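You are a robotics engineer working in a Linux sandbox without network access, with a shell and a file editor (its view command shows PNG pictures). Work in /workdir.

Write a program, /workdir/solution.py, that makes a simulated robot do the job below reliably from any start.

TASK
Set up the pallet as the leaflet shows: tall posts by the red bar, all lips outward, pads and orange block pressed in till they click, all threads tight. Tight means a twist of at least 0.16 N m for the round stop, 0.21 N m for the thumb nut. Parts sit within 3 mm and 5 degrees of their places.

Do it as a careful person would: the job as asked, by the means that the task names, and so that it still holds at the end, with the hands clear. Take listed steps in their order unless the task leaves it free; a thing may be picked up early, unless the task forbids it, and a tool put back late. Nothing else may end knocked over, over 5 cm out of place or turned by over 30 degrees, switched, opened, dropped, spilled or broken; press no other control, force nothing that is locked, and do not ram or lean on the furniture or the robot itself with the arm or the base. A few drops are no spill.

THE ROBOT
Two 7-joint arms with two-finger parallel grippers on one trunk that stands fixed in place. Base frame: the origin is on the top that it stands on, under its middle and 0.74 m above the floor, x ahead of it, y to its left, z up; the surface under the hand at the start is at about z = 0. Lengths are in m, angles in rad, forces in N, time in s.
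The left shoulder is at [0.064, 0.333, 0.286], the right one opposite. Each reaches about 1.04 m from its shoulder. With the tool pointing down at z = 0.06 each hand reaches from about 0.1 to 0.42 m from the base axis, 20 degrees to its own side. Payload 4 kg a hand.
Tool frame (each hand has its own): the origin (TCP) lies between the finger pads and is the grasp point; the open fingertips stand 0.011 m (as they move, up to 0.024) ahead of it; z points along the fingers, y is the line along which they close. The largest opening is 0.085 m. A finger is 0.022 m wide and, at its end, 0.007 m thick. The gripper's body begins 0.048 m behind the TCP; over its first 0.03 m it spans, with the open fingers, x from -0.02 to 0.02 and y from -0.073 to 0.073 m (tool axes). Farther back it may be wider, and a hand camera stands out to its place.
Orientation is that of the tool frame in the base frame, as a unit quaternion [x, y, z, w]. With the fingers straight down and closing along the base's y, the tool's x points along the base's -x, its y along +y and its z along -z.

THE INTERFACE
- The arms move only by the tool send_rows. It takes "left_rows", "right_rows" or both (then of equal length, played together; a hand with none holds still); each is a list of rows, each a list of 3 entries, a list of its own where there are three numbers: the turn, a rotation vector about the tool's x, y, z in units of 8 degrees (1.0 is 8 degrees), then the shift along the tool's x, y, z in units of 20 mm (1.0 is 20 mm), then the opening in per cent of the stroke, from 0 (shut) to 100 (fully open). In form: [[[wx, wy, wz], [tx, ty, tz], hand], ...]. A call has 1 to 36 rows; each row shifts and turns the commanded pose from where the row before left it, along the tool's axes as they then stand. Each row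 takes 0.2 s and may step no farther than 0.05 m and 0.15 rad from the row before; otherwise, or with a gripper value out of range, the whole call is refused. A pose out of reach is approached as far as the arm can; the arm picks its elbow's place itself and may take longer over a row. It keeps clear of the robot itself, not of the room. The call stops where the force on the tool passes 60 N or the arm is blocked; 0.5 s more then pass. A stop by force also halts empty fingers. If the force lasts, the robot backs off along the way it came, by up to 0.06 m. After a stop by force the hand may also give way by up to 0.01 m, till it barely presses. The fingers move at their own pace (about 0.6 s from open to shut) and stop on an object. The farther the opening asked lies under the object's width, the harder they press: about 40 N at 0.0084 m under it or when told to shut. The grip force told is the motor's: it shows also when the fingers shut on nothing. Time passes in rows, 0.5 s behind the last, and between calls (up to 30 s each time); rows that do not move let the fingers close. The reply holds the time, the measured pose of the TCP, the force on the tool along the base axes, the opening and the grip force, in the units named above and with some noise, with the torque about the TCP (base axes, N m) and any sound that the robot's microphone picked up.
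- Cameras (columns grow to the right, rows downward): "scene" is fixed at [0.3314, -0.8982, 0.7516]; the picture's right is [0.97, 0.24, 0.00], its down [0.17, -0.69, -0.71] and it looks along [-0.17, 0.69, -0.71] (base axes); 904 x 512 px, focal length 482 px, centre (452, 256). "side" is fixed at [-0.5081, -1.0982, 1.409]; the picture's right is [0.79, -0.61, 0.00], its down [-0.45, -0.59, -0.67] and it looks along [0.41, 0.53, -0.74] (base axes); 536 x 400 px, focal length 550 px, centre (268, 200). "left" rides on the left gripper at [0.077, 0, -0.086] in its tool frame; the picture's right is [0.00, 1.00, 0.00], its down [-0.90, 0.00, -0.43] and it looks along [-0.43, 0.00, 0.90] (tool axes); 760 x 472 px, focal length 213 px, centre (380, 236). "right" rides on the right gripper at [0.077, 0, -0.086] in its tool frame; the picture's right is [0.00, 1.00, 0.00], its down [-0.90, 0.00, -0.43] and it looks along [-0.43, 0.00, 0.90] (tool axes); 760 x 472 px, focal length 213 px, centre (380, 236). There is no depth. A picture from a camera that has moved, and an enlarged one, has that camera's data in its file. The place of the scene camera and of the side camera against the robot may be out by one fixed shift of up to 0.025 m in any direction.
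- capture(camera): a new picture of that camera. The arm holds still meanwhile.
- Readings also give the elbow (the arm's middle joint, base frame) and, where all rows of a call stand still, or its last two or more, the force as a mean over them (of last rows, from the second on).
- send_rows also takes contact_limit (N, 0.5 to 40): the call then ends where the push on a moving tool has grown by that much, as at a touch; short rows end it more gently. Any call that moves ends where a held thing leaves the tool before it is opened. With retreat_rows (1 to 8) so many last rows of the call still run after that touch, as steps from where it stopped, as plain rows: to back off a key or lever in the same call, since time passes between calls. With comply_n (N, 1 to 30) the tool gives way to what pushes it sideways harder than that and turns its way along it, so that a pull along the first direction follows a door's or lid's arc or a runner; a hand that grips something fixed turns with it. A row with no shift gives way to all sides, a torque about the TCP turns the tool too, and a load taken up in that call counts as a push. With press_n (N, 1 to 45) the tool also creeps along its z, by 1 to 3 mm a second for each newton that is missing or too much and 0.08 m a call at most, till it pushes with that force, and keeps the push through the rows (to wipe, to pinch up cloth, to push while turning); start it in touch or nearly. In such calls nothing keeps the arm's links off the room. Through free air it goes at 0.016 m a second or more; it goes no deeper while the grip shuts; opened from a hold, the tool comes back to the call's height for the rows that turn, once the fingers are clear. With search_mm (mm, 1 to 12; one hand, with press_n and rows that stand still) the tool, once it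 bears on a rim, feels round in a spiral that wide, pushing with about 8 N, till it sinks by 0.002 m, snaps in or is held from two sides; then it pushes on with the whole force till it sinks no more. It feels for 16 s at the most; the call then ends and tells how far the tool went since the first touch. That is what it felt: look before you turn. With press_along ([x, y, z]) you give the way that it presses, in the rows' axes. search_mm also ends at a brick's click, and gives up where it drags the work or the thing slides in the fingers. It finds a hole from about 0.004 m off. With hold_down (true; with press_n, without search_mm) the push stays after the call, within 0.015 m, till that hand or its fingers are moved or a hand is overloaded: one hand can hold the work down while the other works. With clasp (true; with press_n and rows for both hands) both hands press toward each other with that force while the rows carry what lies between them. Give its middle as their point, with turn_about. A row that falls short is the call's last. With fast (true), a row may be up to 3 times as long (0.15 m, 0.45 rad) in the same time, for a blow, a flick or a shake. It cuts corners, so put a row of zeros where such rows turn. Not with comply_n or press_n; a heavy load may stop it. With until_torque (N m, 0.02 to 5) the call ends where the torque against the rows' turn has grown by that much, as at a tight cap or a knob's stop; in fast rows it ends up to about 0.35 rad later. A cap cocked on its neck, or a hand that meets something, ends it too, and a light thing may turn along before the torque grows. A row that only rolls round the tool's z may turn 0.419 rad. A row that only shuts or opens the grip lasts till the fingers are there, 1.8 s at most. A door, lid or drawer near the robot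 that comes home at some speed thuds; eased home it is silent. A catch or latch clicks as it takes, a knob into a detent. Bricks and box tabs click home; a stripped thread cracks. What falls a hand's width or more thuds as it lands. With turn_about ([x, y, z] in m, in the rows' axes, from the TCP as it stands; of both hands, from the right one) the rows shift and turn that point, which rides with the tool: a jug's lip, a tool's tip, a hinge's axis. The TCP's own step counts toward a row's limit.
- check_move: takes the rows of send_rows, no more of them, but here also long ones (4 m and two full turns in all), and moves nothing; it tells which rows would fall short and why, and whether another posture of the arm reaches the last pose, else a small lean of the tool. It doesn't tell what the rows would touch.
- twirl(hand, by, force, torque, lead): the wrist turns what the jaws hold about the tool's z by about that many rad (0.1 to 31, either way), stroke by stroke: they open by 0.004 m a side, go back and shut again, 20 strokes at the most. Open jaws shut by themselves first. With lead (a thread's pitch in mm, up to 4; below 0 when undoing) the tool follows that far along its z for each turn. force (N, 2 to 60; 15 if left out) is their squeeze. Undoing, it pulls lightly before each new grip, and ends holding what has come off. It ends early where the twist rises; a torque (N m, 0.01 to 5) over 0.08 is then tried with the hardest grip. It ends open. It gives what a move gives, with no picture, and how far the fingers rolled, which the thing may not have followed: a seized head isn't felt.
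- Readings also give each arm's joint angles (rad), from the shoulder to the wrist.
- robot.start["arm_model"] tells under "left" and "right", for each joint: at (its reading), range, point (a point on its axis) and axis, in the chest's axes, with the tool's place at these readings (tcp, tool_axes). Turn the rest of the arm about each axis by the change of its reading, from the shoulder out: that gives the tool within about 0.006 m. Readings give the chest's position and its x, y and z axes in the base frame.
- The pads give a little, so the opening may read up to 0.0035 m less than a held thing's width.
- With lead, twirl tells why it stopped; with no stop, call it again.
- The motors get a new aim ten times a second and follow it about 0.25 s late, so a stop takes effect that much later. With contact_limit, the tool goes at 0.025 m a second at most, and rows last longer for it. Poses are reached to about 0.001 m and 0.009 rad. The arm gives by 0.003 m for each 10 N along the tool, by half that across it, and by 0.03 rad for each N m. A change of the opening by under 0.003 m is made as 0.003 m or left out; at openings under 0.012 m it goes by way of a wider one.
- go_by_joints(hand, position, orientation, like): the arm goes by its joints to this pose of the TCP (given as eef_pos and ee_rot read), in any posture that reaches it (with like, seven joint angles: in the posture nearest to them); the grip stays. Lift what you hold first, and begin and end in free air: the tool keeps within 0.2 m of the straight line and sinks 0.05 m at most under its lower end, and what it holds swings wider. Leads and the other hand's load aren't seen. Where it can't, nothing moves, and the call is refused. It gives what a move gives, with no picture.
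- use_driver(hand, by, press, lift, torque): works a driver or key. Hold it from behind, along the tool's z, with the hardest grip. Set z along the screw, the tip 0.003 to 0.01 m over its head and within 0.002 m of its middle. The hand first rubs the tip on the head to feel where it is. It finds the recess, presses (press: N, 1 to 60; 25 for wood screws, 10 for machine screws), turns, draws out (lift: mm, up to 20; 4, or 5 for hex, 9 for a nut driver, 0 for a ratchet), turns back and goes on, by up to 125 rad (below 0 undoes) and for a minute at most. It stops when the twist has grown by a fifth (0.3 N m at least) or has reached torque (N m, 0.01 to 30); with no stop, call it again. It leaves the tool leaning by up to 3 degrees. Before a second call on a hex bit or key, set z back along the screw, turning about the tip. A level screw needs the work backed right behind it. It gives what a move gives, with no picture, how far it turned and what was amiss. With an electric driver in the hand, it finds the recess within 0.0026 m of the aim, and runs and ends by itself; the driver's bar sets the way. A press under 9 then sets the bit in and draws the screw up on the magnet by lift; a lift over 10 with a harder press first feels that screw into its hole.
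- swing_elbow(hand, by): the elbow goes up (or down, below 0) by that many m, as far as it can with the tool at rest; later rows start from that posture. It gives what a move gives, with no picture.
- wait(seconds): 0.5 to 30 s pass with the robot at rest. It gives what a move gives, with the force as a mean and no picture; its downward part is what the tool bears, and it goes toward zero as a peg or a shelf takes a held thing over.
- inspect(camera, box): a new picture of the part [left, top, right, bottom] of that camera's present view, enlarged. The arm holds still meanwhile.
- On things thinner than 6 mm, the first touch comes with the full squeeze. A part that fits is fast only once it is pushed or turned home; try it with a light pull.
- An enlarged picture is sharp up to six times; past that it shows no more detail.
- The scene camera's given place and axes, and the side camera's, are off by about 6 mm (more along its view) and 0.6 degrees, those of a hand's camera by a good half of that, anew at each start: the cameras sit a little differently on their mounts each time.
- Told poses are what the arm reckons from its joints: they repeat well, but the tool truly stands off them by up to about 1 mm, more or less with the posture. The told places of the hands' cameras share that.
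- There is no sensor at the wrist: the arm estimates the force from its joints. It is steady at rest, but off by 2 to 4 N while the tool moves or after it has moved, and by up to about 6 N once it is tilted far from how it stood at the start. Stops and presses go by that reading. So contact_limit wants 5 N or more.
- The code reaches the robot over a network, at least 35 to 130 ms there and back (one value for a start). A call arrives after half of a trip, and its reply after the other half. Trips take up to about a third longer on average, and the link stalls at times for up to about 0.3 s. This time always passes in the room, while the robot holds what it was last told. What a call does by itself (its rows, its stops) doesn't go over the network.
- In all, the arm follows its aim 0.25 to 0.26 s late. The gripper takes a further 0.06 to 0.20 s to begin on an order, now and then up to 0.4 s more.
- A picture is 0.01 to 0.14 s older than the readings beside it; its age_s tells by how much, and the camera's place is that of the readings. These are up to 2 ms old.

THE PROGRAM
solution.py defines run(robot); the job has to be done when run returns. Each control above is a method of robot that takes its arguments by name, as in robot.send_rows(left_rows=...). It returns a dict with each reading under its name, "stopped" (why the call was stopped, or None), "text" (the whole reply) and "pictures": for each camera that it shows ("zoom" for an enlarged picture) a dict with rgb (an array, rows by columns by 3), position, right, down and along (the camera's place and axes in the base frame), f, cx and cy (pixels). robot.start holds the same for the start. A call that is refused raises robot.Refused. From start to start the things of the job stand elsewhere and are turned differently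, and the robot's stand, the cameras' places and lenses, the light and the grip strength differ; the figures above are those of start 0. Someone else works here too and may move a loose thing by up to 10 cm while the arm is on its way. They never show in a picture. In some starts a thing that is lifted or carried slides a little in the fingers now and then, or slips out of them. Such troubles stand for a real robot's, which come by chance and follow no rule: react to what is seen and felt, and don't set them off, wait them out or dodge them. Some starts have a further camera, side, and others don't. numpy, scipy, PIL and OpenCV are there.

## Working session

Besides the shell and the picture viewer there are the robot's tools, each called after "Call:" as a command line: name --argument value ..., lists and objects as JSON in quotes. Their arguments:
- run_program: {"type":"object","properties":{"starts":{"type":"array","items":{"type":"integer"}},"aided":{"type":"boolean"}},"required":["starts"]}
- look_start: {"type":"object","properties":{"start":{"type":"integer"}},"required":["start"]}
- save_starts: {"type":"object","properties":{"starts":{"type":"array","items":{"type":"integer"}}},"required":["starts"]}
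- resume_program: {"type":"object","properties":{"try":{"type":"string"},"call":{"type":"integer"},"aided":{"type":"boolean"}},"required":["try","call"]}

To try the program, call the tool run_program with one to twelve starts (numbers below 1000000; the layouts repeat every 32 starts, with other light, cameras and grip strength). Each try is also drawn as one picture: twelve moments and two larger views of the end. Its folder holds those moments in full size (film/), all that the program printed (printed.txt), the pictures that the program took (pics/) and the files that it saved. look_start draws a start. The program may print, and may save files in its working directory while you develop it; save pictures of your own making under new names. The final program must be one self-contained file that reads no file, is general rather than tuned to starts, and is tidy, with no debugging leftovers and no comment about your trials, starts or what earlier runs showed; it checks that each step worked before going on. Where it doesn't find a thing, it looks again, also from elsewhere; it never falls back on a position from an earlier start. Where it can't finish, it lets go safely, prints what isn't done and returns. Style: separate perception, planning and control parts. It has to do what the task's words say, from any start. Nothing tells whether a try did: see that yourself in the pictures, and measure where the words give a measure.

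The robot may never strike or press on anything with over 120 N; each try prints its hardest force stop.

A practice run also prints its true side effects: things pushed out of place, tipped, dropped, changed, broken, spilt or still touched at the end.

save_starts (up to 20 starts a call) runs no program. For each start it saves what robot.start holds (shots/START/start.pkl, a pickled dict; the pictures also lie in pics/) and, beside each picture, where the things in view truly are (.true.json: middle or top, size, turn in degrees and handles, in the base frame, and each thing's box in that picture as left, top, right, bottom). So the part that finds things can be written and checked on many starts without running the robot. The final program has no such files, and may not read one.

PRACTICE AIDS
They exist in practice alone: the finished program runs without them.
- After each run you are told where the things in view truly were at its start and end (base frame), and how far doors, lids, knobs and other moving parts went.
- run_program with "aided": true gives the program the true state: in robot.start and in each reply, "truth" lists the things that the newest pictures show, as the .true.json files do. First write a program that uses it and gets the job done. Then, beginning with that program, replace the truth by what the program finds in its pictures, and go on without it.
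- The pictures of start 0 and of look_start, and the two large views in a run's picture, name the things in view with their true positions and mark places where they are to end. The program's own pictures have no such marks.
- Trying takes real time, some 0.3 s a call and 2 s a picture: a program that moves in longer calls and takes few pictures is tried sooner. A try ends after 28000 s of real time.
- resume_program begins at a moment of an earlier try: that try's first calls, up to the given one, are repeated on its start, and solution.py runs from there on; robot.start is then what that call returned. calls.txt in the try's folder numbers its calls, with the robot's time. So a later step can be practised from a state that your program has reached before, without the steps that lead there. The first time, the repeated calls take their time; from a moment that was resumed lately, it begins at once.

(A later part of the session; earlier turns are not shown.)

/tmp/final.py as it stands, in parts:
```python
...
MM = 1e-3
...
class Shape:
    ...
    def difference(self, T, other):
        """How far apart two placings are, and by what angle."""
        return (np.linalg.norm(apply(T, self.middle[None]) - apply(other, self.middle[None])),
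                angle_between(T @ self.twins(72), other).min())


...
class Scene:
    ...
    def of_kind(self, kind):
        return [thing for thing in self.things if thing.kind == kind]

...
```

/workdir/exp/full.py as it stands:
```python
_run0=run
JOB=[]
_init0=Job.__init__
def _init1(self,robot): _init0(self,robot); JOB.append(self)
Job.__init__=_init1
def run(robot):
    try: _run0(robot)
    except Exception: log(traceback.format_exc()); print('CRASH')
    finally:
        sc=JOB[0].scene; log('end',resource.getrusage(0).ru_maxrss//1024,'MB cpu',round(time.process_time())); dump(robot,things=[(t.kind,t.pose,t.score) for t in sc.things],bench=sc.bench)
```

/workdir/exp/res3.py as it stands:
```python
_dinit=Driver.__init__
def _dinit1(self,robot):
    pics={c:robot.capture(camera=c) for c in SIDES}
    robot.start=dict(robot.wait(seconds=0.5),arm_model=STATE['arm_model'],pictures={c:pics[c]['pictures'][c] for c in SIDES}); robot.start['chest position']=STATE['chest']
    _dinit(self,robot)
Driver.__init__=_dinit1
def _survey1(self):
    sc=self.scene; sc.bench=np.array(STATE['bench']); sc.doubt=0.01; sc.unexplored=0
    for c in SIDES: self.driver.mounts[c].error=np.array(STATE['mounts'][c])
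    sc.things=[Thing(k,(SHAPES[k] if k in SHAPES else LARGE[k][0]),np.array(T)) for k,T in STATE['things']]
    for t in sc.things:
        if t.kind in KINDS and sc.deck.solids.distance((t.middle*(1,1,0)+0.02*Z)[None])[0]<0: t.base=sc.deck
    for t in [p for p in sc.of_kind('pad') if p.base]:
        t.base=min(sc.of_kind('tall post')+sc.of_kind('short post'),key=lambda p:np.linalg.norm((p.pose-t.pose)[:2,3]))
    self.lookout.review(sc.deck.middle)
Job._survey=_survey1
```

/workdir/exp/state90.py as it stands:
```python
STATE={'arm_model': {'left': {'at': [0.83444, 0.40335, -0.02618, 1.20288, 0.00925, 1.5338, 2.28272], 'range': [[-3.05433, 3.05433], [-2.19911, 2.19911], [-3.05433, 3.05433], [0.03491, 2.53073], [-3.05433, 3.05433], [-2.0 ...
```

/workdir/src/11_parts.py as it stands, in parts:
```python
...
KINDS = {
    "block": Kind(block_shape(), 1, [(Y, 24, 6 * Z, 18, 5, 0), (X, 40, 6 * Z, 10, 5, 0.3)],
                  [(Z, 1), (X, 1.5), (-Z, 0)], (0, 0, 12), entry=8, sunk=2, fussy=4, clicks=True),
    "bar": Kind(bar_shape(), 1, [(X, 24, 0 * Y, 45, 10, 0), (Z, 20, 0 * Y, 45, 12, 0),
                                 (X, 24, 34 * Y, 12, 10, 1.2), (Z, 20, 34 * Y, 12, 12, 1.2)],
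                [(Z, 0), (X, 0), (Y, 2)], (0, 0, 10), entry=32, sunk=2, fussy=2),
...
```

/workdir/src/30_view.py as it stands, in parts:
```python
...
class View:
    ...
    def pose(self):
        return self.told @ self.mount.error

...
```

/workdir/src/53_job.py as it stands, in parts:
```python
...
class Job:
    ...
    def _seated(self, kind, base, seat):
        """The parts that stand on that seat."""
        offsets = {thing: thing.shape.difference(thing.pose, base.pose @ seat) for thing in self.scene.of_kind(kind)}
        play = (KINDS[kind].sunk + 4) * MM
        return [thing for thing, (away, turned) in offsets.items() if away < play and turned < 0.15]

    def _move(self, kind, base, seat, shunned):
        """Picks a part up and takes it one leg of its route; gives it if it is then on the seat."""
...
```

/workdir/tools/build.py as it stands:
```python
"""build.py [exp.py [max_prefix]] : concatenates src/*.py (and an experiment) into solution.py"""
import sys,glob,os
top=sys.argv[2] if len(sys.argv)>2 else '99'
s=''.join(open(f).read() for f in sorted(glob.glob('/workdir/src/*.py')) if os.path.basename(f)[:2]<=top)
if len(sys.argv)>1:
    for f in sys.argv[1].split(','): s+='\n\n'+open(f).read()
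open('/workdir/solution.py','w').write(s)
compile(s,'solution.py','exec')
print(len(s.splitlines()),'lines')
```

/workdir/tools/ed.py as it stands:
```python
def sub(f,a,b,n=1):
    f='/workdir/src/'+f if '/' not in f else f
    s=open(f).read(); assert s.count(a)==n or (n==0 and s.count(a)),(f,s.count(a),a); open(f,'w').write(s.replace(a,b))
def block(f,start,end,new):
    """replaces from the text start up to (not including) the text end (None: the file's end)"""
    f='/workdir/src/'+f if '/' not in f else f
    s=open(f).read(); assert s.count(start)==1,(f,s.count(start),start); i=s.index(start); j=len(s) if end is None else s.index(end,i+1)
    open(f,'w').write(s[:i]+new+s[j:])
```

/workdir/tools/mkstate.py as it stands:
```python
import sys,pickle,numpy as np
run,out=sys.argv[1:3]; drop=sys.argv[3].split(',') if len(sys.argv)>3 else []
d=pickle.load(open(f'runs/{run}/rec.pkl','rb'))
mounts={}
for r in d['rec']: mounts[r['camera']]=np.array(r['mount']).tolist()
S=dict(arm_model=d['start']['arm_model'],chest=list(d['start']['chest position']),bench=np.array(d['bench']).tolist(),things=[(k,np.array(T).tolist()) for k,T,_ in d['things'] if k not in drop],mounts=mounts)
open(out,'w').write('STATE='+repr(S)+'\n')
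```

```bash
cd /workdir && export PYTHONPATH=$PYTHONPATH:tools OMP_NUM_THREADS=1 && grep -n -A8 "def difference" src/10_shapes.py && grep -n -A28 "^def next_leg" src/42_grasp.py
```

```text
76:    def difference(self, T, other):
77-        """How far apart two placings are, and by what angle."""
78-        return (np.linalg.norm(apply(T, self.middle[None]) - apply(other, self.middle[None])),
79-                angle_between(T @ self.twins(72), other).min())
387:def next_leg(scene, kind, seat, shunned):
388-    """What to move next for a seat, its route and the first leg of that.
389-
390-    That is the part of that kind that is easiest to mount, or else one that is in the way.
391-    If none of these can be picked up, there is no route.
392-    """
393-    loose = scene.loose()
394-    seated = SHAPES[kind].solids.moved(seat).skin(5 * MM)
395-    way_in = np.concatenate([seated + height * Z for height in (0, 0.015, 0.03)])
396-    blocking = [thing for thing in loose if thing.solids.distance(way_in).min() < 2 * MM][:1]
397-    wanted = [thing for thing in blocking or loose if thing.kind == kind]
398-    legs = []
399-    for thing in wanted:
400-        route = Route(scene, thing, seat, shunned)
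401-        legs.append((thing, route, route.first_leg()))
402-        if legs[-1][2] and legs[-1][2][2] < 0.7 * REGRASP:
403-            break
404-    if any(leg for _, _, leg in legs):
405-        return min(legs, key=lambda item: item[2][2] if item[2] else np.inf)
406-    needed = np.concatenate([way_in] + [thing.solids.skin(5 * MM) for thing in blocking + wanted])
407-    gaps = {thing: thing.solids.distance(needed).min() for thing in loose if thing not in wanted}
408-    for thing in sorted(gaps, key=gaps.get):
409-        route = Route(scene, thing, None, shunned) if gaps[thing] < 0.035 else None
410-        leg = route and route.first_leg()
411-        if leg:
412-            return thing, route, leg
413-    return (blocking + wanted)[0], None, None
```

```bash
cd /workdir && export PYTHONPATH=$PYTHONPATH:tools OMP_NUM_THREADS=1 && cat > /tmp/e3.py <<'EOF'
from ed import *
block('53_job.py','    def _seated(self, kind, base, seat):','    def _move(self','''    def _seated(self, name, base, seat):
        """The parts that stand on that seat; one with a thread may be turned any way."""
        kind, goal = KINDS[name], base.pose @ seat

        def is_seated(thing):
            away, turned = thing.shape.difference(thing.pose, goal)
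            return away < (kind.sunk + 4) * MM and (thing.pose[2, 2] > np.cos(0.15) if kind.pitch else turned < 0.15)

        return list(filter(is_seated, self.scene.of_kind(name)))

''')
EOF
python3 /tmp/e3.py; grep -h -E "there\? (bar|nut|block|stop|pad|tall post|short post) " runs/04[07]*/log.txt | python3 -c "
import sys,re,collections
d=collections.defaultdict(list)
for l in sys.stdin:
    m=re.search(r'there\? (.*) (\d+) (\d+)',l)
    if int(m[3])>60: d[m[1]].append(int(m[2])/int(m[3]))
for k,v in d.items(): print(k,len(v),[round(x,2) for x in sorted(v)[:5]])
"; python3 tools/build.py exp/dbg.py,exp/state90.py,exp/res3.py,exp/full.py
```

```text
stop 21 [0.66, 0.77, 0.78, 0.8, 0.81]
nut 42 [0.46, 0.49, 0.67, 0.67, 0.76]
block 28 [0.39, 0.71, 0.83, 0.88, 0.88]
tall post 41 [0.56, 0.83, 0.85, 0.86, 0.86]
pad board 40 [0.58, 0.58, 0.61, 0.61, 0.7]
bar 26 [0.4, 0.59, 0.65, 0.67, 0.69]
short post 40 [0.82, 0.82, 0.83, 0.84, 0.86]
pad 74 [0.85, 0.87, 0.87, 0.88, 0.88]
2828 lines
```

Call:
resume_program --try "047_start90" --call 404

```text
start 90: the program ran to its end; ended at 1797 s after 465 calls; force stops 0; side effects: none; picture: runs/049_start90/film.png
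truly, at the start (base frame, m): pallet deck middle [0.326, -0.19, 0.03], turned -102.0 degrees; tall post middle [0.333, 0.241, 0.042], turned 145.0 degrees; tall post middle [0.326, 0.037, 0.048], turned -93.0 degrees; short post middle [0.133, 0.083, 0.031], turned -60.0 degrees; short post middle [0.171, -0.123, 0.031], turned 136.0 degrees; end bar middle [0.38, -0.413, 0.024], turned 71.0 degrees; rest pad middle [0.248, -0.425, 0.015], turned -84.0 degrees; rest pad middle [0.138, -0.483, 0.009], turned 43.0 degrees; rest pad middle [0.064, -0.481, 0.009], turned -8.0 degrees; rest pad middle [0.052, -0.57, 0.009], turned -123.0 degrees; data block middle [0.113, -0.642, 0.01], turned 90.0 degrees; round stop middle [0.471, -0.719, 0.018], turned -65.0 degrees; thumb nut middle [0.142, -0.217, 0.009], turned -8.0 degrees; thumb nut middle [0.18, -0.388, 0.009], turned -100.0 degrees; bushes bin middle [0.663, -0.66, 0.363], turned -90.0 degrees; pad board middle [0.317, -0.494, 0.007], turned -84.0 degrees
truly, at the end (base frame, m): pallet deck middle [0.325, -0.189, 0.03], turned -102.0 degrees; tall post middle [0.394, -0.133, 0.056], turned -102.0 degrees; tall post middle [0.284, -0.111, 0.056], turned 78.0 degrees; short post middle [0.26, -0.229, 0.045], turned 79.0 degrees; short post middle [0.37, -0.251, 0.045], turned -102.0 degrees; end bar middle [0.352, -0.063, 0.036], turned 79.0 degrees; rest pad middle [0.287, -0.112, 0.08], turned -27.0 degrees; rest pad middle [0.367, -0.251, 0.058], turned 88.0 degrees; rest pad middle [0.263, -0.229, 0.058], turned 53.0 degrees; rest pad middle [0.391, -0.133, 0.08], turned -47.0 degrees; data block middle [0.327, -0.181, 0.028], turned -102.0 degrees; round stop middle [0.303, -0.299, 0.056], turned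 15.0 degrees; thumb nut middle [0.379, -0.069, 0.054], turned 91.0 degrees; thumb nut middle [0.324, -0.058, 0.054], turned -1.0 degrees; dowels bin middle [0.663, 0.26, 0.363], turned -90.0 degrees
The pallet is set up.
```

```bash
cd /workdir && export PYTHONPATH=$PYTHONPATH:tools OMP_NUM_THREADS=1 && python3 tools/mkstate.py 047_start96 exp/state96.py && cat >> exp/state96.py <<'EOF'
_th=STATE['things']; _drop=[next(t for t in _th if t[0]==k) for k in ('bar','block','stop','nut','tall post','short post')]
_drop+=[t for t in _th if t[0]=='pad' and any(np.linalg.norm((np.array(t[1])-np.array(p[1]))[:2,3])<0.01 for p in _drop[-2:])]
STATE['things']=[t for t in _th if not any(t is x for x in _drop)]
EOF
tail -2 runs/047_start96/calls.txt; python3 tools/build.py exp/dbg.py,exp/state96.py,exp/res3.py,exp/full.py
```

```text
833 1700.6 s go_by_joints
834 1703.3 s go_by_joints
2831 lines
```

Call:
resume_program --try "047_start96" --call 834

```text
start 96: the program ran to its end; ended at 2225 s after 285 calls; force stops 0; side effects: none; picture: runs/050_start96/film.png
truly, at the start (base frame, m): pallet deck middle [0.325, -0.088, 0.03], turned -95.0 degrees; tall post middle [0.482, 0.314, 0.017], turned 55.0 degrees; tall post middle [0.349, 0.183, 0.048], turned -98.0 degrees; short post middle [0.136, 0.194, 0.031], turned -44.0 degrees; short post middle [0.259, 0.196, 0.037], turned -98.0 degrees; end bar middle [0.327, -0.313, 0.024], turned 5.0 degrees; rest pad middle [0.228, -0.33, 0.015], turned -90.0 degrees; rest pad middle [0.228, -0.38, 0.015], turned -90.0 degrees; rest pad middle [0.228, -0.43, 0.015], turned -90.0 degrees; rest pad middle [0.248, -0.557, 0.009], turned -8.0 degrees; data block middle [0.455, -0.547, 0.01], turned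 -139.0 degrees; round stop middle [0.445, -0.419, 0.018], turned 101.0 degrees; thumb nut middle [0.191, -0.227, 0.009], turned 69.0 degrees; thumb nut middle [0.341, -0.458, 0.022], turned 129.0 degrees; bushes bin middle [0.663, -0.56, 0.363], turned -90.0 degrees; leaflet middle [0.552, -0.104, 0.133], turned -87.0 degrees
truly, at the end (base frame, m): pallet deck middle [0.324, -0.087, 0.03], turned -95.0 degrees; tall post middle [0.274, -0.015, 0.056], turned 85.0 degrees; tall post middle [0.386, -0.024, 0.056], turned -95.0 degrees; short post middle [0.264, -0.134, 0.045], turned 85.0 degrees; short post middle [0.376, -0.143, 0.045], turned -95.0 degrees; end bar middle [0.335, 0.04, 0.036], turned 85.0 degrees; rest pad middle [0.277, -0.015, 0.08], turned -95.0 degrees; rest pad middle [0.373, -0.143, 0.058], turned 168.0 degrees; rest pad middle [0.267, -0.135, 0.058], turned 0.0 degrees; rest pad middle [0.383, -0.024, 0.08], turned -142.0 degrees; data block middle [0.325, -0.079, 0.028], turned -94.0 degrees; round stop middle [0.315, -0.199, 0.056], turned 46.0 degrees; thumb nut middle [0.306, 0.043, 0.054], turned -128.0 degrees; thumb nut middle [0.362, 0.038, 0.054], turned -88.0 degrees; dowels bin middle [0.663, 0.36, 0.363], turned -90.0 degrees; bushes bin middle [0.663, -0.56, 0.363], turned -90.0 degrees
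Trying again: the block is not home.
The pallet is set up.
```

```bash
cd /workdir && grep -v -E " from | hop |there\?|flips" runs/050_start96/log.txt | cut -c1-170 | head -90
```

```text
1717s/683 spots [('red', [339, 33, 47]), ('cream', [375, -13, 52]), ('cream', [316, -201, 53]), ('cream', [373, -140, 53]), ('orange', [323, -80, 39]), ('black', [368, 50
1742s/704 found bar 0.64 [334.8  38.9  36. ][ -0.    0.  -94.9] [14, 22, 29]
1742s/711 found tall post 0.29 [386.6   1.4  95. ][180.    0.    8.2] [7, 15, 23]
1742s/713 found stop 0.88 [ 315.2 -199.7   26. ][ 0.   0.  87.7] [8, 16, 30]
1742s/717 found short post 0.79 [ 376.2 -144.5   26. ][ -0.   -0.  -94.6] [9, 17, 24, 31]
1742s/717 found block 0.93 [324.9 -80.1  26. ][ -0.    0.  -95.1] [10, 18, 25, 32]
1742s/718 found nut 0.85 [362.4  37.2  46.6][-0.  -0.  93.8] [11, 19, 26]
1742s/719 found pad 0.16 [414.5 -19.2  50.5][-8.5 13.6 91.9] [12, 20, 27]
1742s/721 found pad 0.24 [ 371.2 -152.6   52.2][163.   -0.9 177.5] [13, 21, 28, 33]
1777s/734 spots [('red', [336, 40, 40]), ('red', [290, -4, 118]), ('cream', [383, -15, 57]), ('blue', [373, -144, 63])]
1794s/749 found bar 0.78 [334.9  39.4  36. ][ 0.   0.  85.1] [36, 40, 44]
1794s/751 found bar 0.13 [288.8 -23.5 142.2][-34.2 -44.1  94.1] [37, 41, 45]
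1794s/754 found tall post 0.34 [388.  -20.9  26. ][   0.     0.  -111.2] [38, 42, 46]
1794s/754 found pad 0.93 [ 373.1 -143.9   56.3][ 0.  0. 94.] [39, 43, 47]
1829s/775 spots [('cream', [384, -24, 56]), ('cream', [655, -662, 35]), ('cream', [393, 36, 77])]
1883s/797 found tall post 0.82 [386.4 -24.7  26. ][  0.    0.  -95.1] [56, 58, 63]
1883s/800 found tall post 0.22 [ 684.3 -656.1   43.9][-41.9   1.   62.7] [60, 61, 62]
1883s/803 found tall post 0.35 [395.9  11.   79.6][-178.5   -3.6   -4.3] [57, 59, 64]
1910s/819 spots [('blue', [382, -25, 85])]
1925s/826 found pad 0.94 [384.  -22.9  78.9][ 0.   0.  91.7] [73, 74, 75]
1925s/826 ===== block
1925s/826 locate deck 0.83 76 [-2.3  2.7  0.2  0.7  0.2  5.2]
1925s/826 on seat block 0.8 76 [-0.2  0.1  0.1 -6.2 -1.2 -9.8]
1952s/834 push 8 [-0.4 -0.5 -0.1] [ 0.21 -0.05  4.85] 
1954s/835 push 22 [-0.4 -0.6 -0.1] [-2.63  4.16 21.02] 
1957s/837 push 35 [-0.3 -0.7 -0.2] [-5.    7.97 34.31] 
1960s/839 locate deck 0.91 77 [-0.  -2.2  0.1 -0.1 -0.3 -2.4]
1960s/839 on seat block 0.67 77 [ 0.2  0.   3.1 -0.4  3.  -0. ]
1960s/839 TROUBLE block the block is not home
1979s/847 spots [('orange', [327, -81, 40])]
1990s/854 found block 0.93 [324.8 -80.3  26. ][-0.   0.  84.9] [82, 83, 84]
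1990s/855 plan left Station cost 0.8 grasp [ 0.   0.  28.2][180.   0. 180.] 0.2 pick 0.3
2001s/858 confirm block 0.92 86 [ 0.6  0.1 -0.1 -1.5 13.6  0.6]
2004s/859 descent None [-0.7  0.   0.1 -3.8 -2.2 -0.1] [ 0.4 -0.6  3.3]
2007s/860 gripped block 24.1 [ 1.32 -1.33  4.16] 42.4
2010s/862 in hand 0.9 87 [-0.4  1.5  0.1  1.  12.5 -1. ] 24.1
2021s/868 in hand 0.91 88 [-0.4 -1.8 -0.  -3.4 -9.6 -0.4] 24.1
2021s/868 locate deck 0.94 89 [ 0.9 -0.9  0.2  0.  -0.3 -1.2]
2024s/870 in hand 0.91 90 [0.3 0.2 0.1 1.7 2.9 9.4] 24.1
2024s/870 locate deck 0.91 90 [-0.   0.2  0.1  0.  -0.2  0. ]
2026s/870 aside [0. 0. 0.]
2028s/872 press 7 {} off [ 0.2 -0.   0.9] [-1.69 -1.85  5.5 ]  None
2030s/873 press 7 {} off [ 0.2 -0.   0.8] [-2.62 -1.47 10.14]  None
2032s/875 press 20 {} off [-0.1 -0.4 -0.5] [-4.12  1.81 21.52] snap None
2037s/878 locate deck 0.93 91 [-0.  -0.2  0.2 -0.  -0.2  0.1]
2037s/878 on seat block 0.9 91 [0.2 0.  0.  0.3 5.8 0.9]
2037s/878 ===== bar
2037s/878 locate deck 0.87 92 [ 0.   0.   0.1  0.   0.1 -0. ]
2037s/878 on seat bar 0.78 92 [   0.1    0.4   -0.6   -0.7   -6.  3132.2]
2037s/878 ===== nut
2037s/879 locate deck 0.83 93 [-0.   0.1  0.   0.  -0.   0.5]
2037s/879 on seat nut 0.84 93 [    0.1    -0.     -0.1     0.3     1.2 -2990.3]
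2046s/882 locate deck 0.94 94 [ 0.2 -0.2  0.   0.   0.  -0.1]
2046s/882 on seat nut 0.88 94 [  0.    0.1  -0.1  -0.2   0.6 144.4]
2062s/891 twirl the twist at the wrist ros 0.3 18 [ 0.8  0.1 -0.4] 0.11 41.2 
2076s/900 twirl the twist at the wrist ros 0.3 60 [ 0.1 -0.1 -0.4] 0.13 41.2 
2092s/912 twirl None 0.6 60 [ 0.7  0.6 -1.1] 1.08 41.2 
2111s/924 twirl None 0.6 60 [0.1 0.9 0. ] 1.09 41.6 
2116s/926 locate deck 0.93 95 [-0.3 -0.  -0.   0.   0.   0.7]
2116s/926 on seat nut 0.88 95 [  0.1   0.1  -0.2  -0.    0.4 109.3]
2116s/926 ===== stop
2116s/926 locate deck 0.75 96 [ 0.5  0.3  0.   0.1 -0.1 -1.9]
2116s/926 on seat stop 0.77 96 [   -0.     -0.      2.7    -0.6    -2.2 -3106.3]
2122s/929 locate deck 0.83 97 [-0.3 -0.2  0.1 -0.3 -0.   1. ]
2122s/929 on seat stop 0.71 97 [-0.1 -0.1  0.  -2.9 -1.1 14. ]
2139s/936 twirl the twist at the wrist ros 0.25 18 [0.5 0.2 0.6] 0.06 51.6 
2153s/944 twirl the twist at the wrist ros 0.25 60 [0.1 0.3 1.3] 0.06 51.6 
2166s/950 twirl the twist at the wrist ros 0.5 60 [-1.   0.1  0.1] 0.15 51.6 
2170s/951 locate deck 0.83 98 [ 0.2  0.1  0.1 -0.2 -0.1 -1. ]
2170s/951 on seat stop 0.73 98 [-0.1 -0.1  0.1 -2.7 -0.7 -6.4]
2170s/951 ===== tall post
2170s/952 locate deck 0.93 99 [ 0.1 -0.1 -0.  -0.  -0.   1.7]
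2170s/952 on seat tall post 0.91 99 [ -0.1  -0.   -0.3  -2.    2.1 -11.5]
2170s/952 ===== short post
2170s/953 locate deck 0.91 100 [-0.  -0.  -0.  -0.  -0.   0.2]
2170s/953 on seat short post 0.87 100 [-0.1  0.1 -0.2 -3.1 -2.9  0. ]
2170s/953 ===== pad
2170s/953 locate deck 0.94 101 [ 0.1  0.  -0.   0.  -0.  -0.2]
2170s/953 locate post 0.85 [ 0.   0.1 -0.  -0.3 -0.3 -7.5]
2170s/953 on seat pad 0.89 101 [    0.1    -0.1     0.     -3.     -1.3 -3019. ]
2179s/956 push 8 [-0.2  0.4 -0.7] [0.5  0.06 4.9 ] 
2181s/958 push 22 [-0.1  0.2 -0.8] [-2.09  3.35 20.97] 
2184s/960 push 35 [-0.   0.1 -0.9] [-5.34  5.72 34.18] 
2186s/962 locate deck 0.93 102 [-0.4  0.   0.   0.1  0.   0. ]
2186s/962 locate post 0.81 [ 0.3  0.2 -0.  -1.1  0.2  0.5]
2186s/962 on seat pad 0.81 102 [-0.   0.1  0.4 -1.9 -1.1 -0.1]
2186s/962 ===== pad
2186s/962 locate deck 0.88 103 [ 0.2 -0.   0.1  0.1 -0.3 -0.9]
2186s/962 locate post 0.79 [-0.   0.2 -0.  -0.3  0.1 -4.1]
2186s/962 on seat pad 0.86 103 [   -0.1    -0.1    -0.2     2.6    -2.2 -2984.3]
```

```bash
cd /workdir && export PYTHONPATH=$PYTHONPATH:tools OMP_NUM_THREADS=1 && cp -r src bak/src_c11b && python3 tools/final.py && cp solution.py bak/final_c.py && grep -n -E "log\(|LAST|eul\(|open\(|pickle" solution.py | head; head -40 solution.py
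```

```text
2737 lines
used once: ['run', '__add__', '__len__']
unused in distances {'values'}
debug words: []
long lines: 0
646:        r, g, b = np.moveaxis(np.log(self.blurred(1) + 4), -1, 0)
1034:                            for image in (np.log(view.blurred(1).mean(2) + 20), plain, beyond))
"""Sets up the pallet as the leaflet shows.

Perception fits edge models of the bench, the deck, the trays and the parts to the hands' pictures.
Planning finds a grasp and a free way for each part, setting it down or handing it over where it has to be turned.
Control moves the arms, seats each part by feel, and checks every step before the next one.

Lengths are in m unless they are marked as mm. Poses are 4 x 4 matrices in the base frame.
"""
import contextlib
import functools
import itertools
from dataclasses import dataclass, field, replace

import cv2
import numpy as np
from scipy.spatial import ConvexHull, cKDTree
from scipy.spatial.transform import Rotation

MM = 1e-3
X, Y, Z = np.eye(3)
SIDES = ("left", "right")


# =============================================================================
# Geometry
# =============================================================================

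def unit(v):
    v = np.asarray(v, float)
    return v / np.maximum(np.linalg.norm(v, axis=-1, keepdims=True), 1e-12)


def rot(vector):
    return Rotation.from_rotvec(vector).as_matrix()


def pose(position=(0, 0, 0), axes=np.eye(3)):
    """A rigid transform (or a stack of them) as a 4 x 4 matrix."""
    position, axes = np.asarray(position, float), np.asarray(axes, float)
    T = np.zeros(np.broadcast_shapes(position.shape[:-1], axes.shape[:-2]) + (4, 4))
```

Call:
run_program --starts '[102,103,104,105,106,107,108,109,110,111]'

```text
start 102: the program ran to its end; ended at 1808 s after 892 calls; force stops 0; side effects: none; picture: runs/051_start102/film.png
truly, at the start (base frame, m): pallet deck middle [0.228, 0.107, 0.03], turned 165.0 degrees; tall post middle [0.282, 0.529, 0.019], turned 26.0 degrees; tall post middle [0.38, 0.339, 0.048], turned -72.0 degrees; short post middle [0.181, 0.47, 0.017], turned 124.0 degrees; short post middle [0.138, 0.279, 0.031], turned 33.0 degrees; end bar middle [0.365, -0.197, 0.024], turned -104.0 degrees; rest pad middle [0.314, -0.062, 0.009], turned -120.0 degrees; rest pad middle [0.228, -0.23, 0.015], turned -90.0 degrees; rest pad middle [0.127, -0.274, 0.009], turned -89.0 degrees; rest pad middle [0.229, -0.414, 0.009], turned -79.0 degrees; data block middle [0.315, -0.42, 0.01], turned 180.0 degrees; round stop middle [0.15, -0.21, 0.018], turned 22.0 degrees; thumb nut middle [0.224, -0.305, 0.022], turned 114.0 degrees; thumb nut middle [0.435, -0.26, 0.009], turned -120.0 degrees; bushes bin middle [0.663, -0.41, 0.363], turned -90.0 degrees; leaflet middle [0.592, 0.137, 0.133], turned -79.0 degrees
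truly, at the end (base frame, m): pallet deck middle [0.228, 0.107, 0.03], turned 165.0 degrees; tall post middle [0.308, 0.143, 0.056], turned -15.0 degrees; tall post middle [0.279, 0.035, 0.056], turned 165.0 degrees; short post middle [0.192, 0.175, 0.045], turned -15.0 degrees; short post middle [0.163, 0.066, 0.045], turned 165.0 degrees; end bar middle [0.352, 0.073, 0.036], turned 165.0 degrees; rest pad middle [0.307, 0.14, 0.08], turned -143.0 degrees; rest pad middle [0.192, 0.172, 0.058], turned -40.0 degrees; rest pad middle [0.164, 0.069, 0.058], turned 124.0 degrees; rest pad middle [0.28, 0.038, 0.08], turned 78.0 degrees; data block middle [0.236, 0.105, 0.028], turned -16.0 degrees; round stop middle [0.12, 0.136, 0.056], turned -111.0 degrees; thumb nut middle [0.359, 0.101, 0.054], turned -2.0 degrees; thumb nut middle [0.344, 0.046, 0.054], turned 89.0 degrees; bushes bin middle [0.663, -0.41, 0.363], turned -90.0 degrees; dowels bin middle [0.663, 0.51, 0.363], turned -90.0 degrees
Trying again: the stop has dropped from the fingers.
Trying again: the short post has dropped from the fingers.
The pallet is set up.

start 103: the program ran to its end; ended at 2455 s after 1232 calls; force stops 0; side effects: none; picture: runs/051_start103/film.png
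truly, at the start (base frame, m): pallet deck middle [0.229, -0.004, 0.03], turned -76.0 degrees; tall post middle [0.35, 0.51, 0.019], turned -6.0 degrees; tall post middle [0.483, 0.32, 0.019], turned -78.0 degrees; short post middle [0.149, 0.416, 0.019], turned -105.0 degrees; short post middle [0.277, 0.287, 0.037], turned -81.0 degrees; end bar middle [0.32, -0.233, 0.024], turned -90.0 degrees; rest pad middle [0.167, -0.253, 0.009], turned -1.0 degrees; rest pad middle [0.228, -0.28, 0.015], turned -90.0 degrees; rest pad middle [0.14, -0.349, 0.009], turned -52.0 degrees; rest pad middle [0.184, -0.345, 0.009], turned -136.0 degrees; data block middle [0.308, -0.423, 0.01], turned 172.0 degrees; round stop middle [0.278, -0.477, 0.018], turned -111.0 degrees; thumb nut middle [0.405, -0.429, 0.009], turned -31.0 degrees; thumb nut middle [0.189, -0.436, 0.009], turned -19.0 degrees; bushes bin middle [0.663, -0.46, 0.363], turned -90.0 degrees; leaflet middle [0.515, 0.001, 0.133], turned -96.0 degrees
truly, at the end (base frame, m): pallet deck middle [0.228, -0.005, 0.03], turned -75.0 degrees; tall post middle [0.266, 0.075, 0.056], turned -75.0 degrees; tall post middle [0.157, 0.047, 0.056], turned 105.0 degrees; short post middle [0.187, -0.07, 0.045], turned 104.0 degrees; short post middle [0.296, -0.041, 0.045], turned -76.0 degrees; end bar middle [0.196, 0.118, 0.036], turned -75.0 degrees; rest pad middle [0.263, 0.075, 0.08], turned 161.0 degrees; rest pad middle [0.19, -0.069, 0.058], turned 1.0 degrees; rest pad middle [0.293, -0.042, 0.058], turned -54.0 degrees; rest pad middle [0.16, 0.047, 0.08], turned 64.0 degrees; data block middle [0.226, 0.003, 0.028], turned -75.0 degrees; round stop middle [0.257, -0.113, 0.056], turned 121.0 degrees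; thumb nut middle [0.223, 0.126, 0.054], turned -61.0 degrees; thumb nut middle [0.169, 0.112, 0.054], turned -58.0 degrees; bushes bin middle [0.663, -0.46, 0.363], turned -90.0 degrees; dowels bin middle [0.663, 0.46, 0.363], turned -90.0 degrees
Trying again: the block has dropped from the fingers.
Trying again: the nut is not where it was.
Trying again: the nut has dropped from the fingers.
Trying again: the nut is not where it was.
Trying again: the nut had to be left on the bench.
Trying again: the tall post has shifted.
The pallet is set up.

start 104: the program ran to its end; ended at 1878 s after 893 calls; force stops 0; side effects: none; picture: runs/051_start104/film.png
truly, at the start (base frame, m): pallet deck middle [0.243, 0.1, 0.03], turned -76.0 degrees; tall post middle [0.441, 0.531, 0.042], turned -91.0 degrees; tall post middle [0.432, 0.323, 0.042], turned -125.0 degrees; short post middle [0.264, 0.539, 0.031], turned -45.0 degrees; short post middle [0.245, 0.345, 0.037], turned -90.0 degrees; end bar middle [0.317, -0.146, 0.024], turned -90.0 degrees; rest pad middle [0.225, -0.143, 0.015], turned -90.0 degrees; rest pad middle [0.016, -0.078, 0.009], turned 166.0 degrees; rest pad middle [0.115, -0.181, 0.009], turned -36.0 degrees; rest pad middle [0.166, -0.328, 0.009], turned 100.0 degrees; data block middle [0.274, -0.39, 0.01], turned -48.0 degrees; round stop middle [0.417, -0.273, 0.018], turned -131.0 degrees; thumb nut middle [0.145, -0.307, 0.009], turned 138.0 degrees; thumb nut middle [0.424, -0.112, 0.009], turned -22.0 degrees; bushes bin middle [0.663, -0.36, 0.363], turned -90.0 degrees; leaflet middle [0.599, 0.07, 0.133], turned -85.0 degrees
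truly, at the end (base frame, m): pallet deck middle [0.243, 0.1, 0.03], turned -76.0 degrees; tall post middle [0.281, 0.18, 0.056], turned -75.0 degrees; tall post middle [0.172, 0.152, 0.056], turned 103.0 degrees; short post middle [0.202, 0.035, 0.045], turned 104.0 degrees; short post middle [0.311, 0.063, 0.045], turned -76.0 degrees; end bar middle [0.212, 0.225, 0.036], turned -76.0 degrees; rest pad middle [0.175, 0.153, 0.08], turned 42.0 degrees; rest pad middle [0.308, 0.062, 0.058], turned -95.0 degrees; rest pad middle [0.278, 0.179, 0.08], turned -120.0 degrees; rest pad middle [0.205, 0.036, 0.058], turned -166.0 degrees; data block middle [0.241, 0.108, 0.028], turned 105.0 degrees; round stop middle [0.271, -0.009, 0.056], turned -30.0 degrees; thumb nut middle [0.185, 0.217, 0.054], turned 111.0 degrees; thumb nut middle [0.239, 0.231, 0.054], turned 109.0 degrees; bushes bin middle [0.663, -0.36, 0.363], turned -90.0 degrees; dowels bin middle [0.663, 0.56, 0.363], turned -90.0 degrees
Trying again: the nut has shifted.
Trying again: the nut has shifted.
Trying again: the short post has shifted.
Trying again: the short post is not where it was.
The pallet is set up.

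start 105: the program ran to its end; ended at 1809 s after 844 calls; force stops 0; side effects: none; picture: runs/051_start105/film.png
truly, at the start (base frame, m): pallet deck middle [0.249, 0.087, 0.03], turned 0.0 degrees; tall post middle [0.463, 0.417, 0.019], turned -98.0 degrees; tall post middle [0.369, 0.269, 0.042], turned 143.0 degrees; short post middle [0.149, 0.485, 0.017], turned -174.0 degrees; short post middle [0.051, 0.235, 0.031], turned 21.0 degrees; end bar middle [0.391, -0.108, 0.023], turned -85.0 degrees; rest pad middle [0.238, -0.138, 0.015], turned -85.0 degrees; rest pad middle [0.149, -0.054, 0.009], turned -93.0 degrees; rest pad middle [0.246, -0.238, 0.015], turned -85.0 degrees; rest pad middle [0.166, -0.284, 0.009], turned 162.0 degrees; data block middle [0.369, -0.271, 0.016], turned -85.0 degrees; round stop middle [0.304, -0.259, 0.031], turned -49.0 degrees; thumb nut middle [0.28, -0.363, 0.009], turned 129.0 degrees; thumb nut middle [0.404, -0.05, 0.009], turned -143.0 degrees; bushes bin middle [0.663, -0.36, 0.363], turned -90.0 degrees; leaflet middle [0.573, 0.093, 0.133], turned -86.0 degrees
truly, at the end (base frame, m): pallet deck middle [0.247, 0.087, 0.03], turned 0.0 degrees; tall post middle [0.179, 0.03, 0.056], turned -180.0 degrees; tall post middle [0.178, 0.142, 0.056], turned 0.0 degrees; short post middle [0.299, 0.031, 0.045], turned -180.0 degrees; short post middle [0.299, 0.143, 0.045], turned 0.0 degrees; end bar middle [0.118, 0.086, 0.036], turned 0.0 degrees; rest pad middle [0.299, 0.14, 0.058], turned 95.0 degrees; rest pad middle [0.178, 0.139, 0.08], turned 87.0 degrees; rest pad middle [0.299, 0.034, 0.058], turned 137.0 degrees; rest pad middle [0.179, 0.033, 0.08], turned 98.0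 degrees; data block middle [0.239, 0.087, 0.028], turned -180.0 degrees; round stop middle [0.359, 0.087, 0.056], turned -147.0 degrees; thumb nut middle [0.119, 0.058, 0.054], turned 5.0 degrees; thumb nut middle [0.119, 0.114, 0.054], turned -127.0 degrees; bushes bin middle [0.663, -0.36, 0.363], turned -90.0 degrees; dowels bin middle [0.663, 0.56, 0.363], turned -90.0 degrees
Trying again: the short post has shifted.
The pallet is set up.

start 106: the program ran to its end; ended at 1720 s after 803 calls; force stops 0; side effects: none; picture: runs/051_start106/film.png
truly, at the start (base frame, m): pallet deck middle [0.236, 0.005, 0.03], turned -68.0 degrees; tall post middle [0.315, 0.357, 0.048], turned -78.0 degrees; tall post middle [0.411, 0.133, 0.042], turned -3.0 degrees; short post middle [0.227, 0.339, 0.036], turned -78.0 degrees; short post middle [0.245, 0.251, 0.037], turned -78.0 degrees; end bar middle [0.366, -0.24, 0.024], turned 156.0 degrees; rest pad middle [0.157, -0.23, 0.009], turned -4.0 degrees; rest pad middle [0.228, -0.28, 0.015], turned -90.0 degrees; rest pad middle [0.228, -0.33, 0.015], turned -90.0 degrees; rest pad middle [0.168, -0.357, 0.009], turned 146.0 degrees; data block middle [0.288, -0.465, 0.01], turned -174.0 degrees; round stop middle [0.435, -0.398, 0.018], turned 82.0 degrees; thumb nut middle [0.163, -0.279, 0.009], turned -135.0 degrees; thumb nut middle [0.229, -0.471, 0.009], turned 112.0 degrees; leaflet middle [0.562, 0.033, 0.133], turned -86.0 degrees; bushes bin middle [0.663, -0.46, 0.363], turned -90.0 degrees
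truly, at the end (base frame, m): pallet deck middle [0.234, 0.005, 0.03], turned -68.0 degrees; tall post middle [0.157, 0.047, 0.056], turned 112.0 degrees; tall post middle [0.26, 0.089, 0.056], turned -68.0 degrees; short post middle [0.306, -0.022, 0.045], turned -68.0 degrees; short post middle [0.202, -0.064, 0.045], turned 112.0 degrees; end bar middle [0.186, 0.124, 0.036], turned -68.0 degrees; rest pad middle [0.257, 0.088, 0.08], turned 148.0 degrees; rest pad middle [0.159, 0.049, 0.08], turned 86.0 degrees; rest pad middle [0.303, -0.023, 0.058], turned -79.0 degrees; rest pad middle [0.205, -0.063, 0.058], turned -28.0 degrees; data block middle [0.231, 0.013, 0.028], turned -68.0 degrees; round stop middle [0.277, -0.098, 0.056], turned -2.0 degrees; thumb nut middle [0.16, 0.113, 0.054], turned 98.0 degrees; thumb nut middle [0.212, 0.135, 0.054], turned -130.0 degrees; dowels bin middle [0.663, 0.46, 0.363], turned -90.0 degrees; bushes bin middle [0.663, -0.46, 0.363], turned -90.0 degrees
Trying again: the tall post has shifted.
Trying again: the short post has shifted.
The pallet is set up.

start 107: the program ran to its end; ended at 2155 s after 1108 calls; force stops 0; side effects: none; picture: runs/051_start107/film.png
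truly, at the start (base frame, m): pallet deck middle [0.174, -0.149, 0.03], turned 3.0 degrees; tall post middle [0.314, 0.176, 0.048], turned -84.0 degrees; tall post middle [0.409, 0.012, 0.042], turned 158.0 degrees; short post middle [0.224, 0.166, 0.037], turned -84.0 degrees; short post middle [0.226, -0.032, 0.019], turned -2.0 degrees; end bar middle [0.372, -0.359, 0.012], turned 79.0 degrees; rest pad middle [0.245, -0.402, 0.015], turned -95.0 degrees; rest pad middle [0.24, -0.452, 0.015], turned -95.0 degrees; rest pad middle [0.236, -0.501, 0.015], turned -95.0 degrees; rest pad middle [0.309, -0.653, 0.009], turned -98.0 degrees; data block middle [0.477, -0.545, 0.01], turned -123.0 degrees; round stop middle [0.153, -0.457, 0.018], turned 129.0 degrees; thumb nut middle [0.351, -0.61, 0.014], turned 178.0 degrees; thumb nut middle [0.406, -0.266, 0.009], turned -86.0 degrees; leaflet middle [0.593, -0.205, 0.133], turned -81.0 degrees; bushes bin middle [0.663, -0.66, 0.363], turned -90.0 degrees
truly, at the end (base frame, m): pallet deck middle [0.174, -0.149, 0.03], turned 3.0 degrees; tall post middle [0.109, -0.208, 0.056], turned -177.0 degrees; tall post middle [0.103, -0.096, 0.056], turned 3.0 degrees; short post middle [0.223, -0.09, 0.045], turned 3.0 degrees; short post middle [0.229, -0.202, 0.045], turned -177.0 degrees; end bar middle [0.046, -0.156, 0.036], turned -177.0 degrees; rest pad middle [0.109, -0.205, 0.08], turned 58.0 degrees; rest pad middle [0.229, -0.199, 0.058], turned -122.0 degrees; rest pad middle [0.224, -0.093, 0.058], turned 41.0 degrees; rest pad middle [0.103, -0.099, 0.08], turned 109.0 degrees; data block middle [0.166, -0.149, 0.028], turned -178.0 degrees; round stop middle [0.286, -0.143, 0.056], turned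 -76.0 degrees; thumb nut middle [0.048, -0.183, 0.054], turned -72.0 degrees; thumb nut middle [0.045, -0.127, 0.054], turned -25.0 degrees; dowels bin middle [0.663, 0.26, 0.363], turned -90.0 degrees
Trying again: the nut is not where it was.
Trying again: the nut is not where it was.
Trying again: the stop has dropped from the fingers.
The pallet is set up.

start 108: the program ran to its end; ended at 1807 s after 873 calls; force stops 0; side effects: none; picture: runs/051_start108/film.png
truly, at the start (base frame, m): pallet deck middle [0.283, 0.106, 0.03], turned -84.0 degrees; tall post middle [0.488, 0.356, 0.042], turned 49.0 degrees; tall post middle [0.441, 0.423, 0.042], turned 92.0 degrees; short post middle [0.324, 0.507, 0.031], turned -18.0 degrees; short post middle [0.231, 0.324, 0.037], turned -86.0 degrees; end bar middle [0.357, -0.126, 0.024], turned -1.0 degrees; rest pad middle [0.094, -0.049, 0.009], turned 108.0 degrees; rest pad middle [0.148, -0.138, 0.009], turned 88.0 degrees; rest pad middle [0.104, -0.213, 0.009], turned 58.0 degrees; rest pad middle [0.374, -0.327, 0.009], turned 153.0 degrees; data block middle [0.338, -0.267, 0.016], turned -93.0 degrees; round stop middle [0.134, -0.227, 0.017], turned -64.0 degrees; thumb nut middle [0.432, -0.296, 0.009], turned -59.0 degrees; thumb nut middle [0.307, -0.37, 0.009], turned 40.0 degrees; bushes bin middle [0.663, -0.36, 0.363], turned -90.0 degrees; leaflet middle [0.548, 0.023, 0.133], turned -104.0 degrees
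truly, at the end (base frame, m): pallet deck middle [0.284, 0.109, 0.03], turned -86.0 degrees; tall post middle [0.223, 0.173, 0.056], turned 94.0 degrees; tall post middle [0.334, 0.181, 0.056], turned -86.0 degrees; short post middle [0.343, 0.062, 0.045], turned -86.0 degrees; short post middle [0.231, 0.052, 0.045], turned 94.0 degrees; end bar middle [0.273, 0.237, 0.036], turned -85.0 degrees; rest pad middle [0.34, 0.061, 0.058], turned 157.0 degrees; rest pad middle [0.331, 0.181, 0.08], turned 152.0 degrees; rest pad middle [0.234, 0.053, 0.058], turned -117.0 degrees; rest pad middle [0.226, 0.173, 0.08], turned 175.0 degrees; data block middle [0.283, 0.117, 0.028], turned 95.0 degrees; round stop middle [0.292, -0.003, 0.056], turned -32.0 degrees; thumb nut middle [0.302, 0.239, 0.054], turned -72.0 degrees; thumb nut middle [0.246, 0.234, 0.054], turned -115.0 degrees; bushes bin middle [0.663, -0.36, 0.363], turned -90.0 degrees
Trying again: the pad was not reached.
The pallet is set up.

start 109: the program ran to its end; ended at 1726 s after 862 calls; force stops 0; side effects: none; picture: runs/051_start109/film.png
truly, at the start (base frame, m): pallet deck middle [0.255, -0.15, 0.03], turned -16.0 degrees; tall post middle [0.334, 0.206, 0.042], turned -2.0 degrees; tall post middle [0.464, 0.059, 0.042], turned 90.0 degrees; short post middle [0.111, 0.077, 0.031], turned -170.0 degrees; short post middle [0.245, 0.045, 0.037], turned -90.0 degrees; end bar middle [0.32, -0.433, 0.024], turned -90.0 degrees; rest pad middle [0.232, -0.301, 0.009], turned -92.0 degrees; rest pad middle [0.228, -0.48, 0.015], turned -90.0 degrees; rest pad middle [0.228, -0.53, 0.015], turned -90.0 degrees; rest pad middle [0.087, -0.556, 0.009], turned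 -36.0 degrees; data block middle [0.441, -0.562, 0.01], turned -52.0 degrees; round stop middle [0.156, -0.521, 0.018], turned 15.0 degrees; thumb nut middle [0.299, -0.646, 0.009], turned 138.0 degrees; thumb nut middle [0.377, -0.335, 0.009], turned 176.0 degrees; bushes bin middle [0.663, -0.66, 0.363], turned -90.0 degrees; post holder middle [0.29, 0.09, 0.009], turned -90.0 degrees
truly, at the end (base frame, m): pallet deck middle [0.255, -0.148, 0.03], turned -16.0 degrees; tall post middle [0.174, -0.184, 0.056], turned 164.0 degrees; tall post middle [0.205, -0.076, 0.056], turned -17.0 degrees; short post middle [0.289, -0.217, 0.045], turned 164.0 degrees; short post middle [0.32, -0.109, 0.045], turned -16.0 degrees; end bar middle [0.132, -0.114, 0.036], turned -16.0 degrees; rest pad middle [0.204, -0.079, 0.08], turned -127.0 degrees; rest pad middle [0.29, -0.214, 0.058], turned -110.0 degrees; rest pad middle [0.175, -0.181, 0.08], turned -125.0 degrees; rest pad middle [0.32, -0.111, 0.058], turned 112.0 degrees; data block middle [0.247, -0.146, 0.028], turned 164.0 degrees; round stop middle [0.363, -0.179, 0.056], turned -61.0 degrees; thumb nut middle [0.14, -0.086, 0.054], turned -42.0 degrees; thumb nut middle [0.124, -0.14, 0.054], turned -133.0 degrees; dowels bin middle [0.663, 0.26, 0.363], turned -90.0 degrees
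The pallet is set up.

start 110: the program ran to its end; ended at 1793 s after 853 calls; force stops 0; side effects: none; picture: runs/051_start110/film.png
truly, at the start (base frame, m): pallet deck middle [0.29, 0.1, 0.03], turned -90.0 degrees; tall post middle [0.299, 0.54, 0.042], turned 148.0 degrees; tall post middle [0.436, 0.387, 0.017], turned 4.0 degrees; short post middle [0.137, 0.448, 0.019], turned 65.0 degrees; short post middle [0.165, 0.26, 0.019], turned -37.0 degrees; end bar middle [0.312, -0.151, 0.024], turned -94.0 degrees; rest pad middle [0.116, -0.016, 0.009], turned -149.0 degrees; rest pad middle [0.217, -0.192, 0.015], turned -94.0 degrees; rest pad middle [0.153, -0.255, 0.009], turned -82.0 degrees; rest pad middle [0.093, -0.193, 0.009], turned 45.0 degrees; data block middle [0.338, -0.417, 0.01], turned 29.0 degrees; round stop middle [0.404, -0.116, 0.018], turned 135.0 degrees; thumb nut middle [0.42, -0.257, 0.009], turned 44.0 degrees; thumb nut middle [0.213, -0.312, 0.022], turned -62.0 degrees; leaflet middle [0.546, 0.157, 0.133], turned -92.0 degrees; bushes bin middle [0.663, -0.36, 0.363], turned -90.0 degrees
truly, at the end (base frame, m): pallet deck middle [0.29, 0.1, 0.03], turned -90.0 degrees; tall post middle [0.346, 0.168, 0.056], turned -90.0 degrees; tall post middle [0.234, 0.168, 0.056], turned 89.0 degrees; short post middle [0.345, 0.048, 0.045], turned -90.0 degrees; short post middle [0.233, 0.048, 0.045], turned 90.0 degrees; end bar middle [0.29, 0.228, 0.036], turned 90.0 degrees; rest pad middle [0.343, 0.168, 0.08], turned -152.0 degrees; rest pad middle [0.342, 0.048, 0.058], turned -169.0 degrees; rest pad middle [0.236, 0.048, 0.058], turned -101.0 degrees; rest pad middle [0.237, 0.168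, 0.08], turned -20.0 degrees; data block middle [0.29, 0.108, 0.028], turned 90.0 degrees; round stop middle [0.29, -0.012, 0.056], turned 116.0 degrees; thumb nut middle [0.262, 0.228, 0.054], turned -165.0 degrees; thumb nut middle [0.318, 0.228, 0.054], turned 152.0 degrees; bushes bin middle [0.663, -0.36, 0.363], turned -90.0 degrees; dowels bin middle [0.663, 0.56, 0.363], turned -90.0 degrees
The pallet is set up.

start 111: the program ran to its end; ended at 1878 s after 951 calls; force stops 0; side effects: none; picture: runs/051_start111/film.png
truly, at the start (base frame, m): pallet deck middle [0.321, 0.215, 0.03], turned -100.0 degrees; tall post middle [0.438, 0.511, 0.042], turned 144.0 degrees; tall post middle [0.329, 0.446, 0.048], turned -92.0 degrees; short post middle [0.242, 0.539, 0.037], turned -92.0 degrees; short post middle [0.082, 0.47, 0.031], turned 88.0 degrees; end bar middle [0.301, -0.008, 0.024], turned -132.0 degrees; rest pad middle [0.141, 0.084, 0.009], turned -29.0 degrees; rest pad middle [0.228, -0.08, 0.015], turned -90.0 degrees; rest pad middle [0.151, -0.145, 0.009], turned -164.0 degrees; rest pad middle [0.092, -0.084, 0.009], turned -42.0 degrees; data block middle [0.292, -0.237, 0.01], turned -169.0 degrees; round stop middle [0.278, -0.129, 0.031], turned 94.0 degrees; thumb nut middle [0.154, 0.008, 0.009], turned 44.0 degrees; thumb nut middle [0.167, -0.078, 0.009], turned 96.0 degrees; post holder middle [0.285, 0.493, 0.009], turned -92.0 degrees; leaflet middle [0.588, 0.231, 0.133], turned -97.0 degrees
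truly, at the end (base frame, m): pallet deck middle [0.321, 0.216, 0.03], turned -100.0 degrees; tall post middle [0.277, 0.293, 0.056], turned 80.0 degrees; tall post middle [0.388, 0.273, 0.056], turned -100.0 degrees; short post middle [0.367, 0.155, 0.045], turned -100.0 degrees; short post middle [0.257, 0.174, 0.045], turned 80.0 degrees; end bar middle [0.343, 0.342, 0.036], turned -100.0 degrees; rest pad middle [0.28, 0.292, 0.08], turned -153.0 degrees; rest pad middle [0.26, 0.174, 0.058], turned -152.0 degrees; rest pad middle [0.385, 0.273, 0.08], turned -107.0 degrees; rest pad middle [0.364, 0.155, 0.058], turned -115.0 degrees; data block middle [0.322, 0.223, 0.028], turned -100.0 degrees; round stop middle [0.301, 0.105, 0.056], turned 57.0 degrees; thumb nut middle [0.315, 0.346, 0.054], turned 2.0 degrees; thumb nut middle [0.371, 0.337, 0.054], turned 3.0 degrees; bushes bin middle [0.663, -0.26, 0.363], turned -90.0 degrees
Trying again: the stop is not where it was.
Trying again: the tall post has dropped from the fingers.
Trying again: the short post has dropped from the fingers.
The pallet is set up.
```

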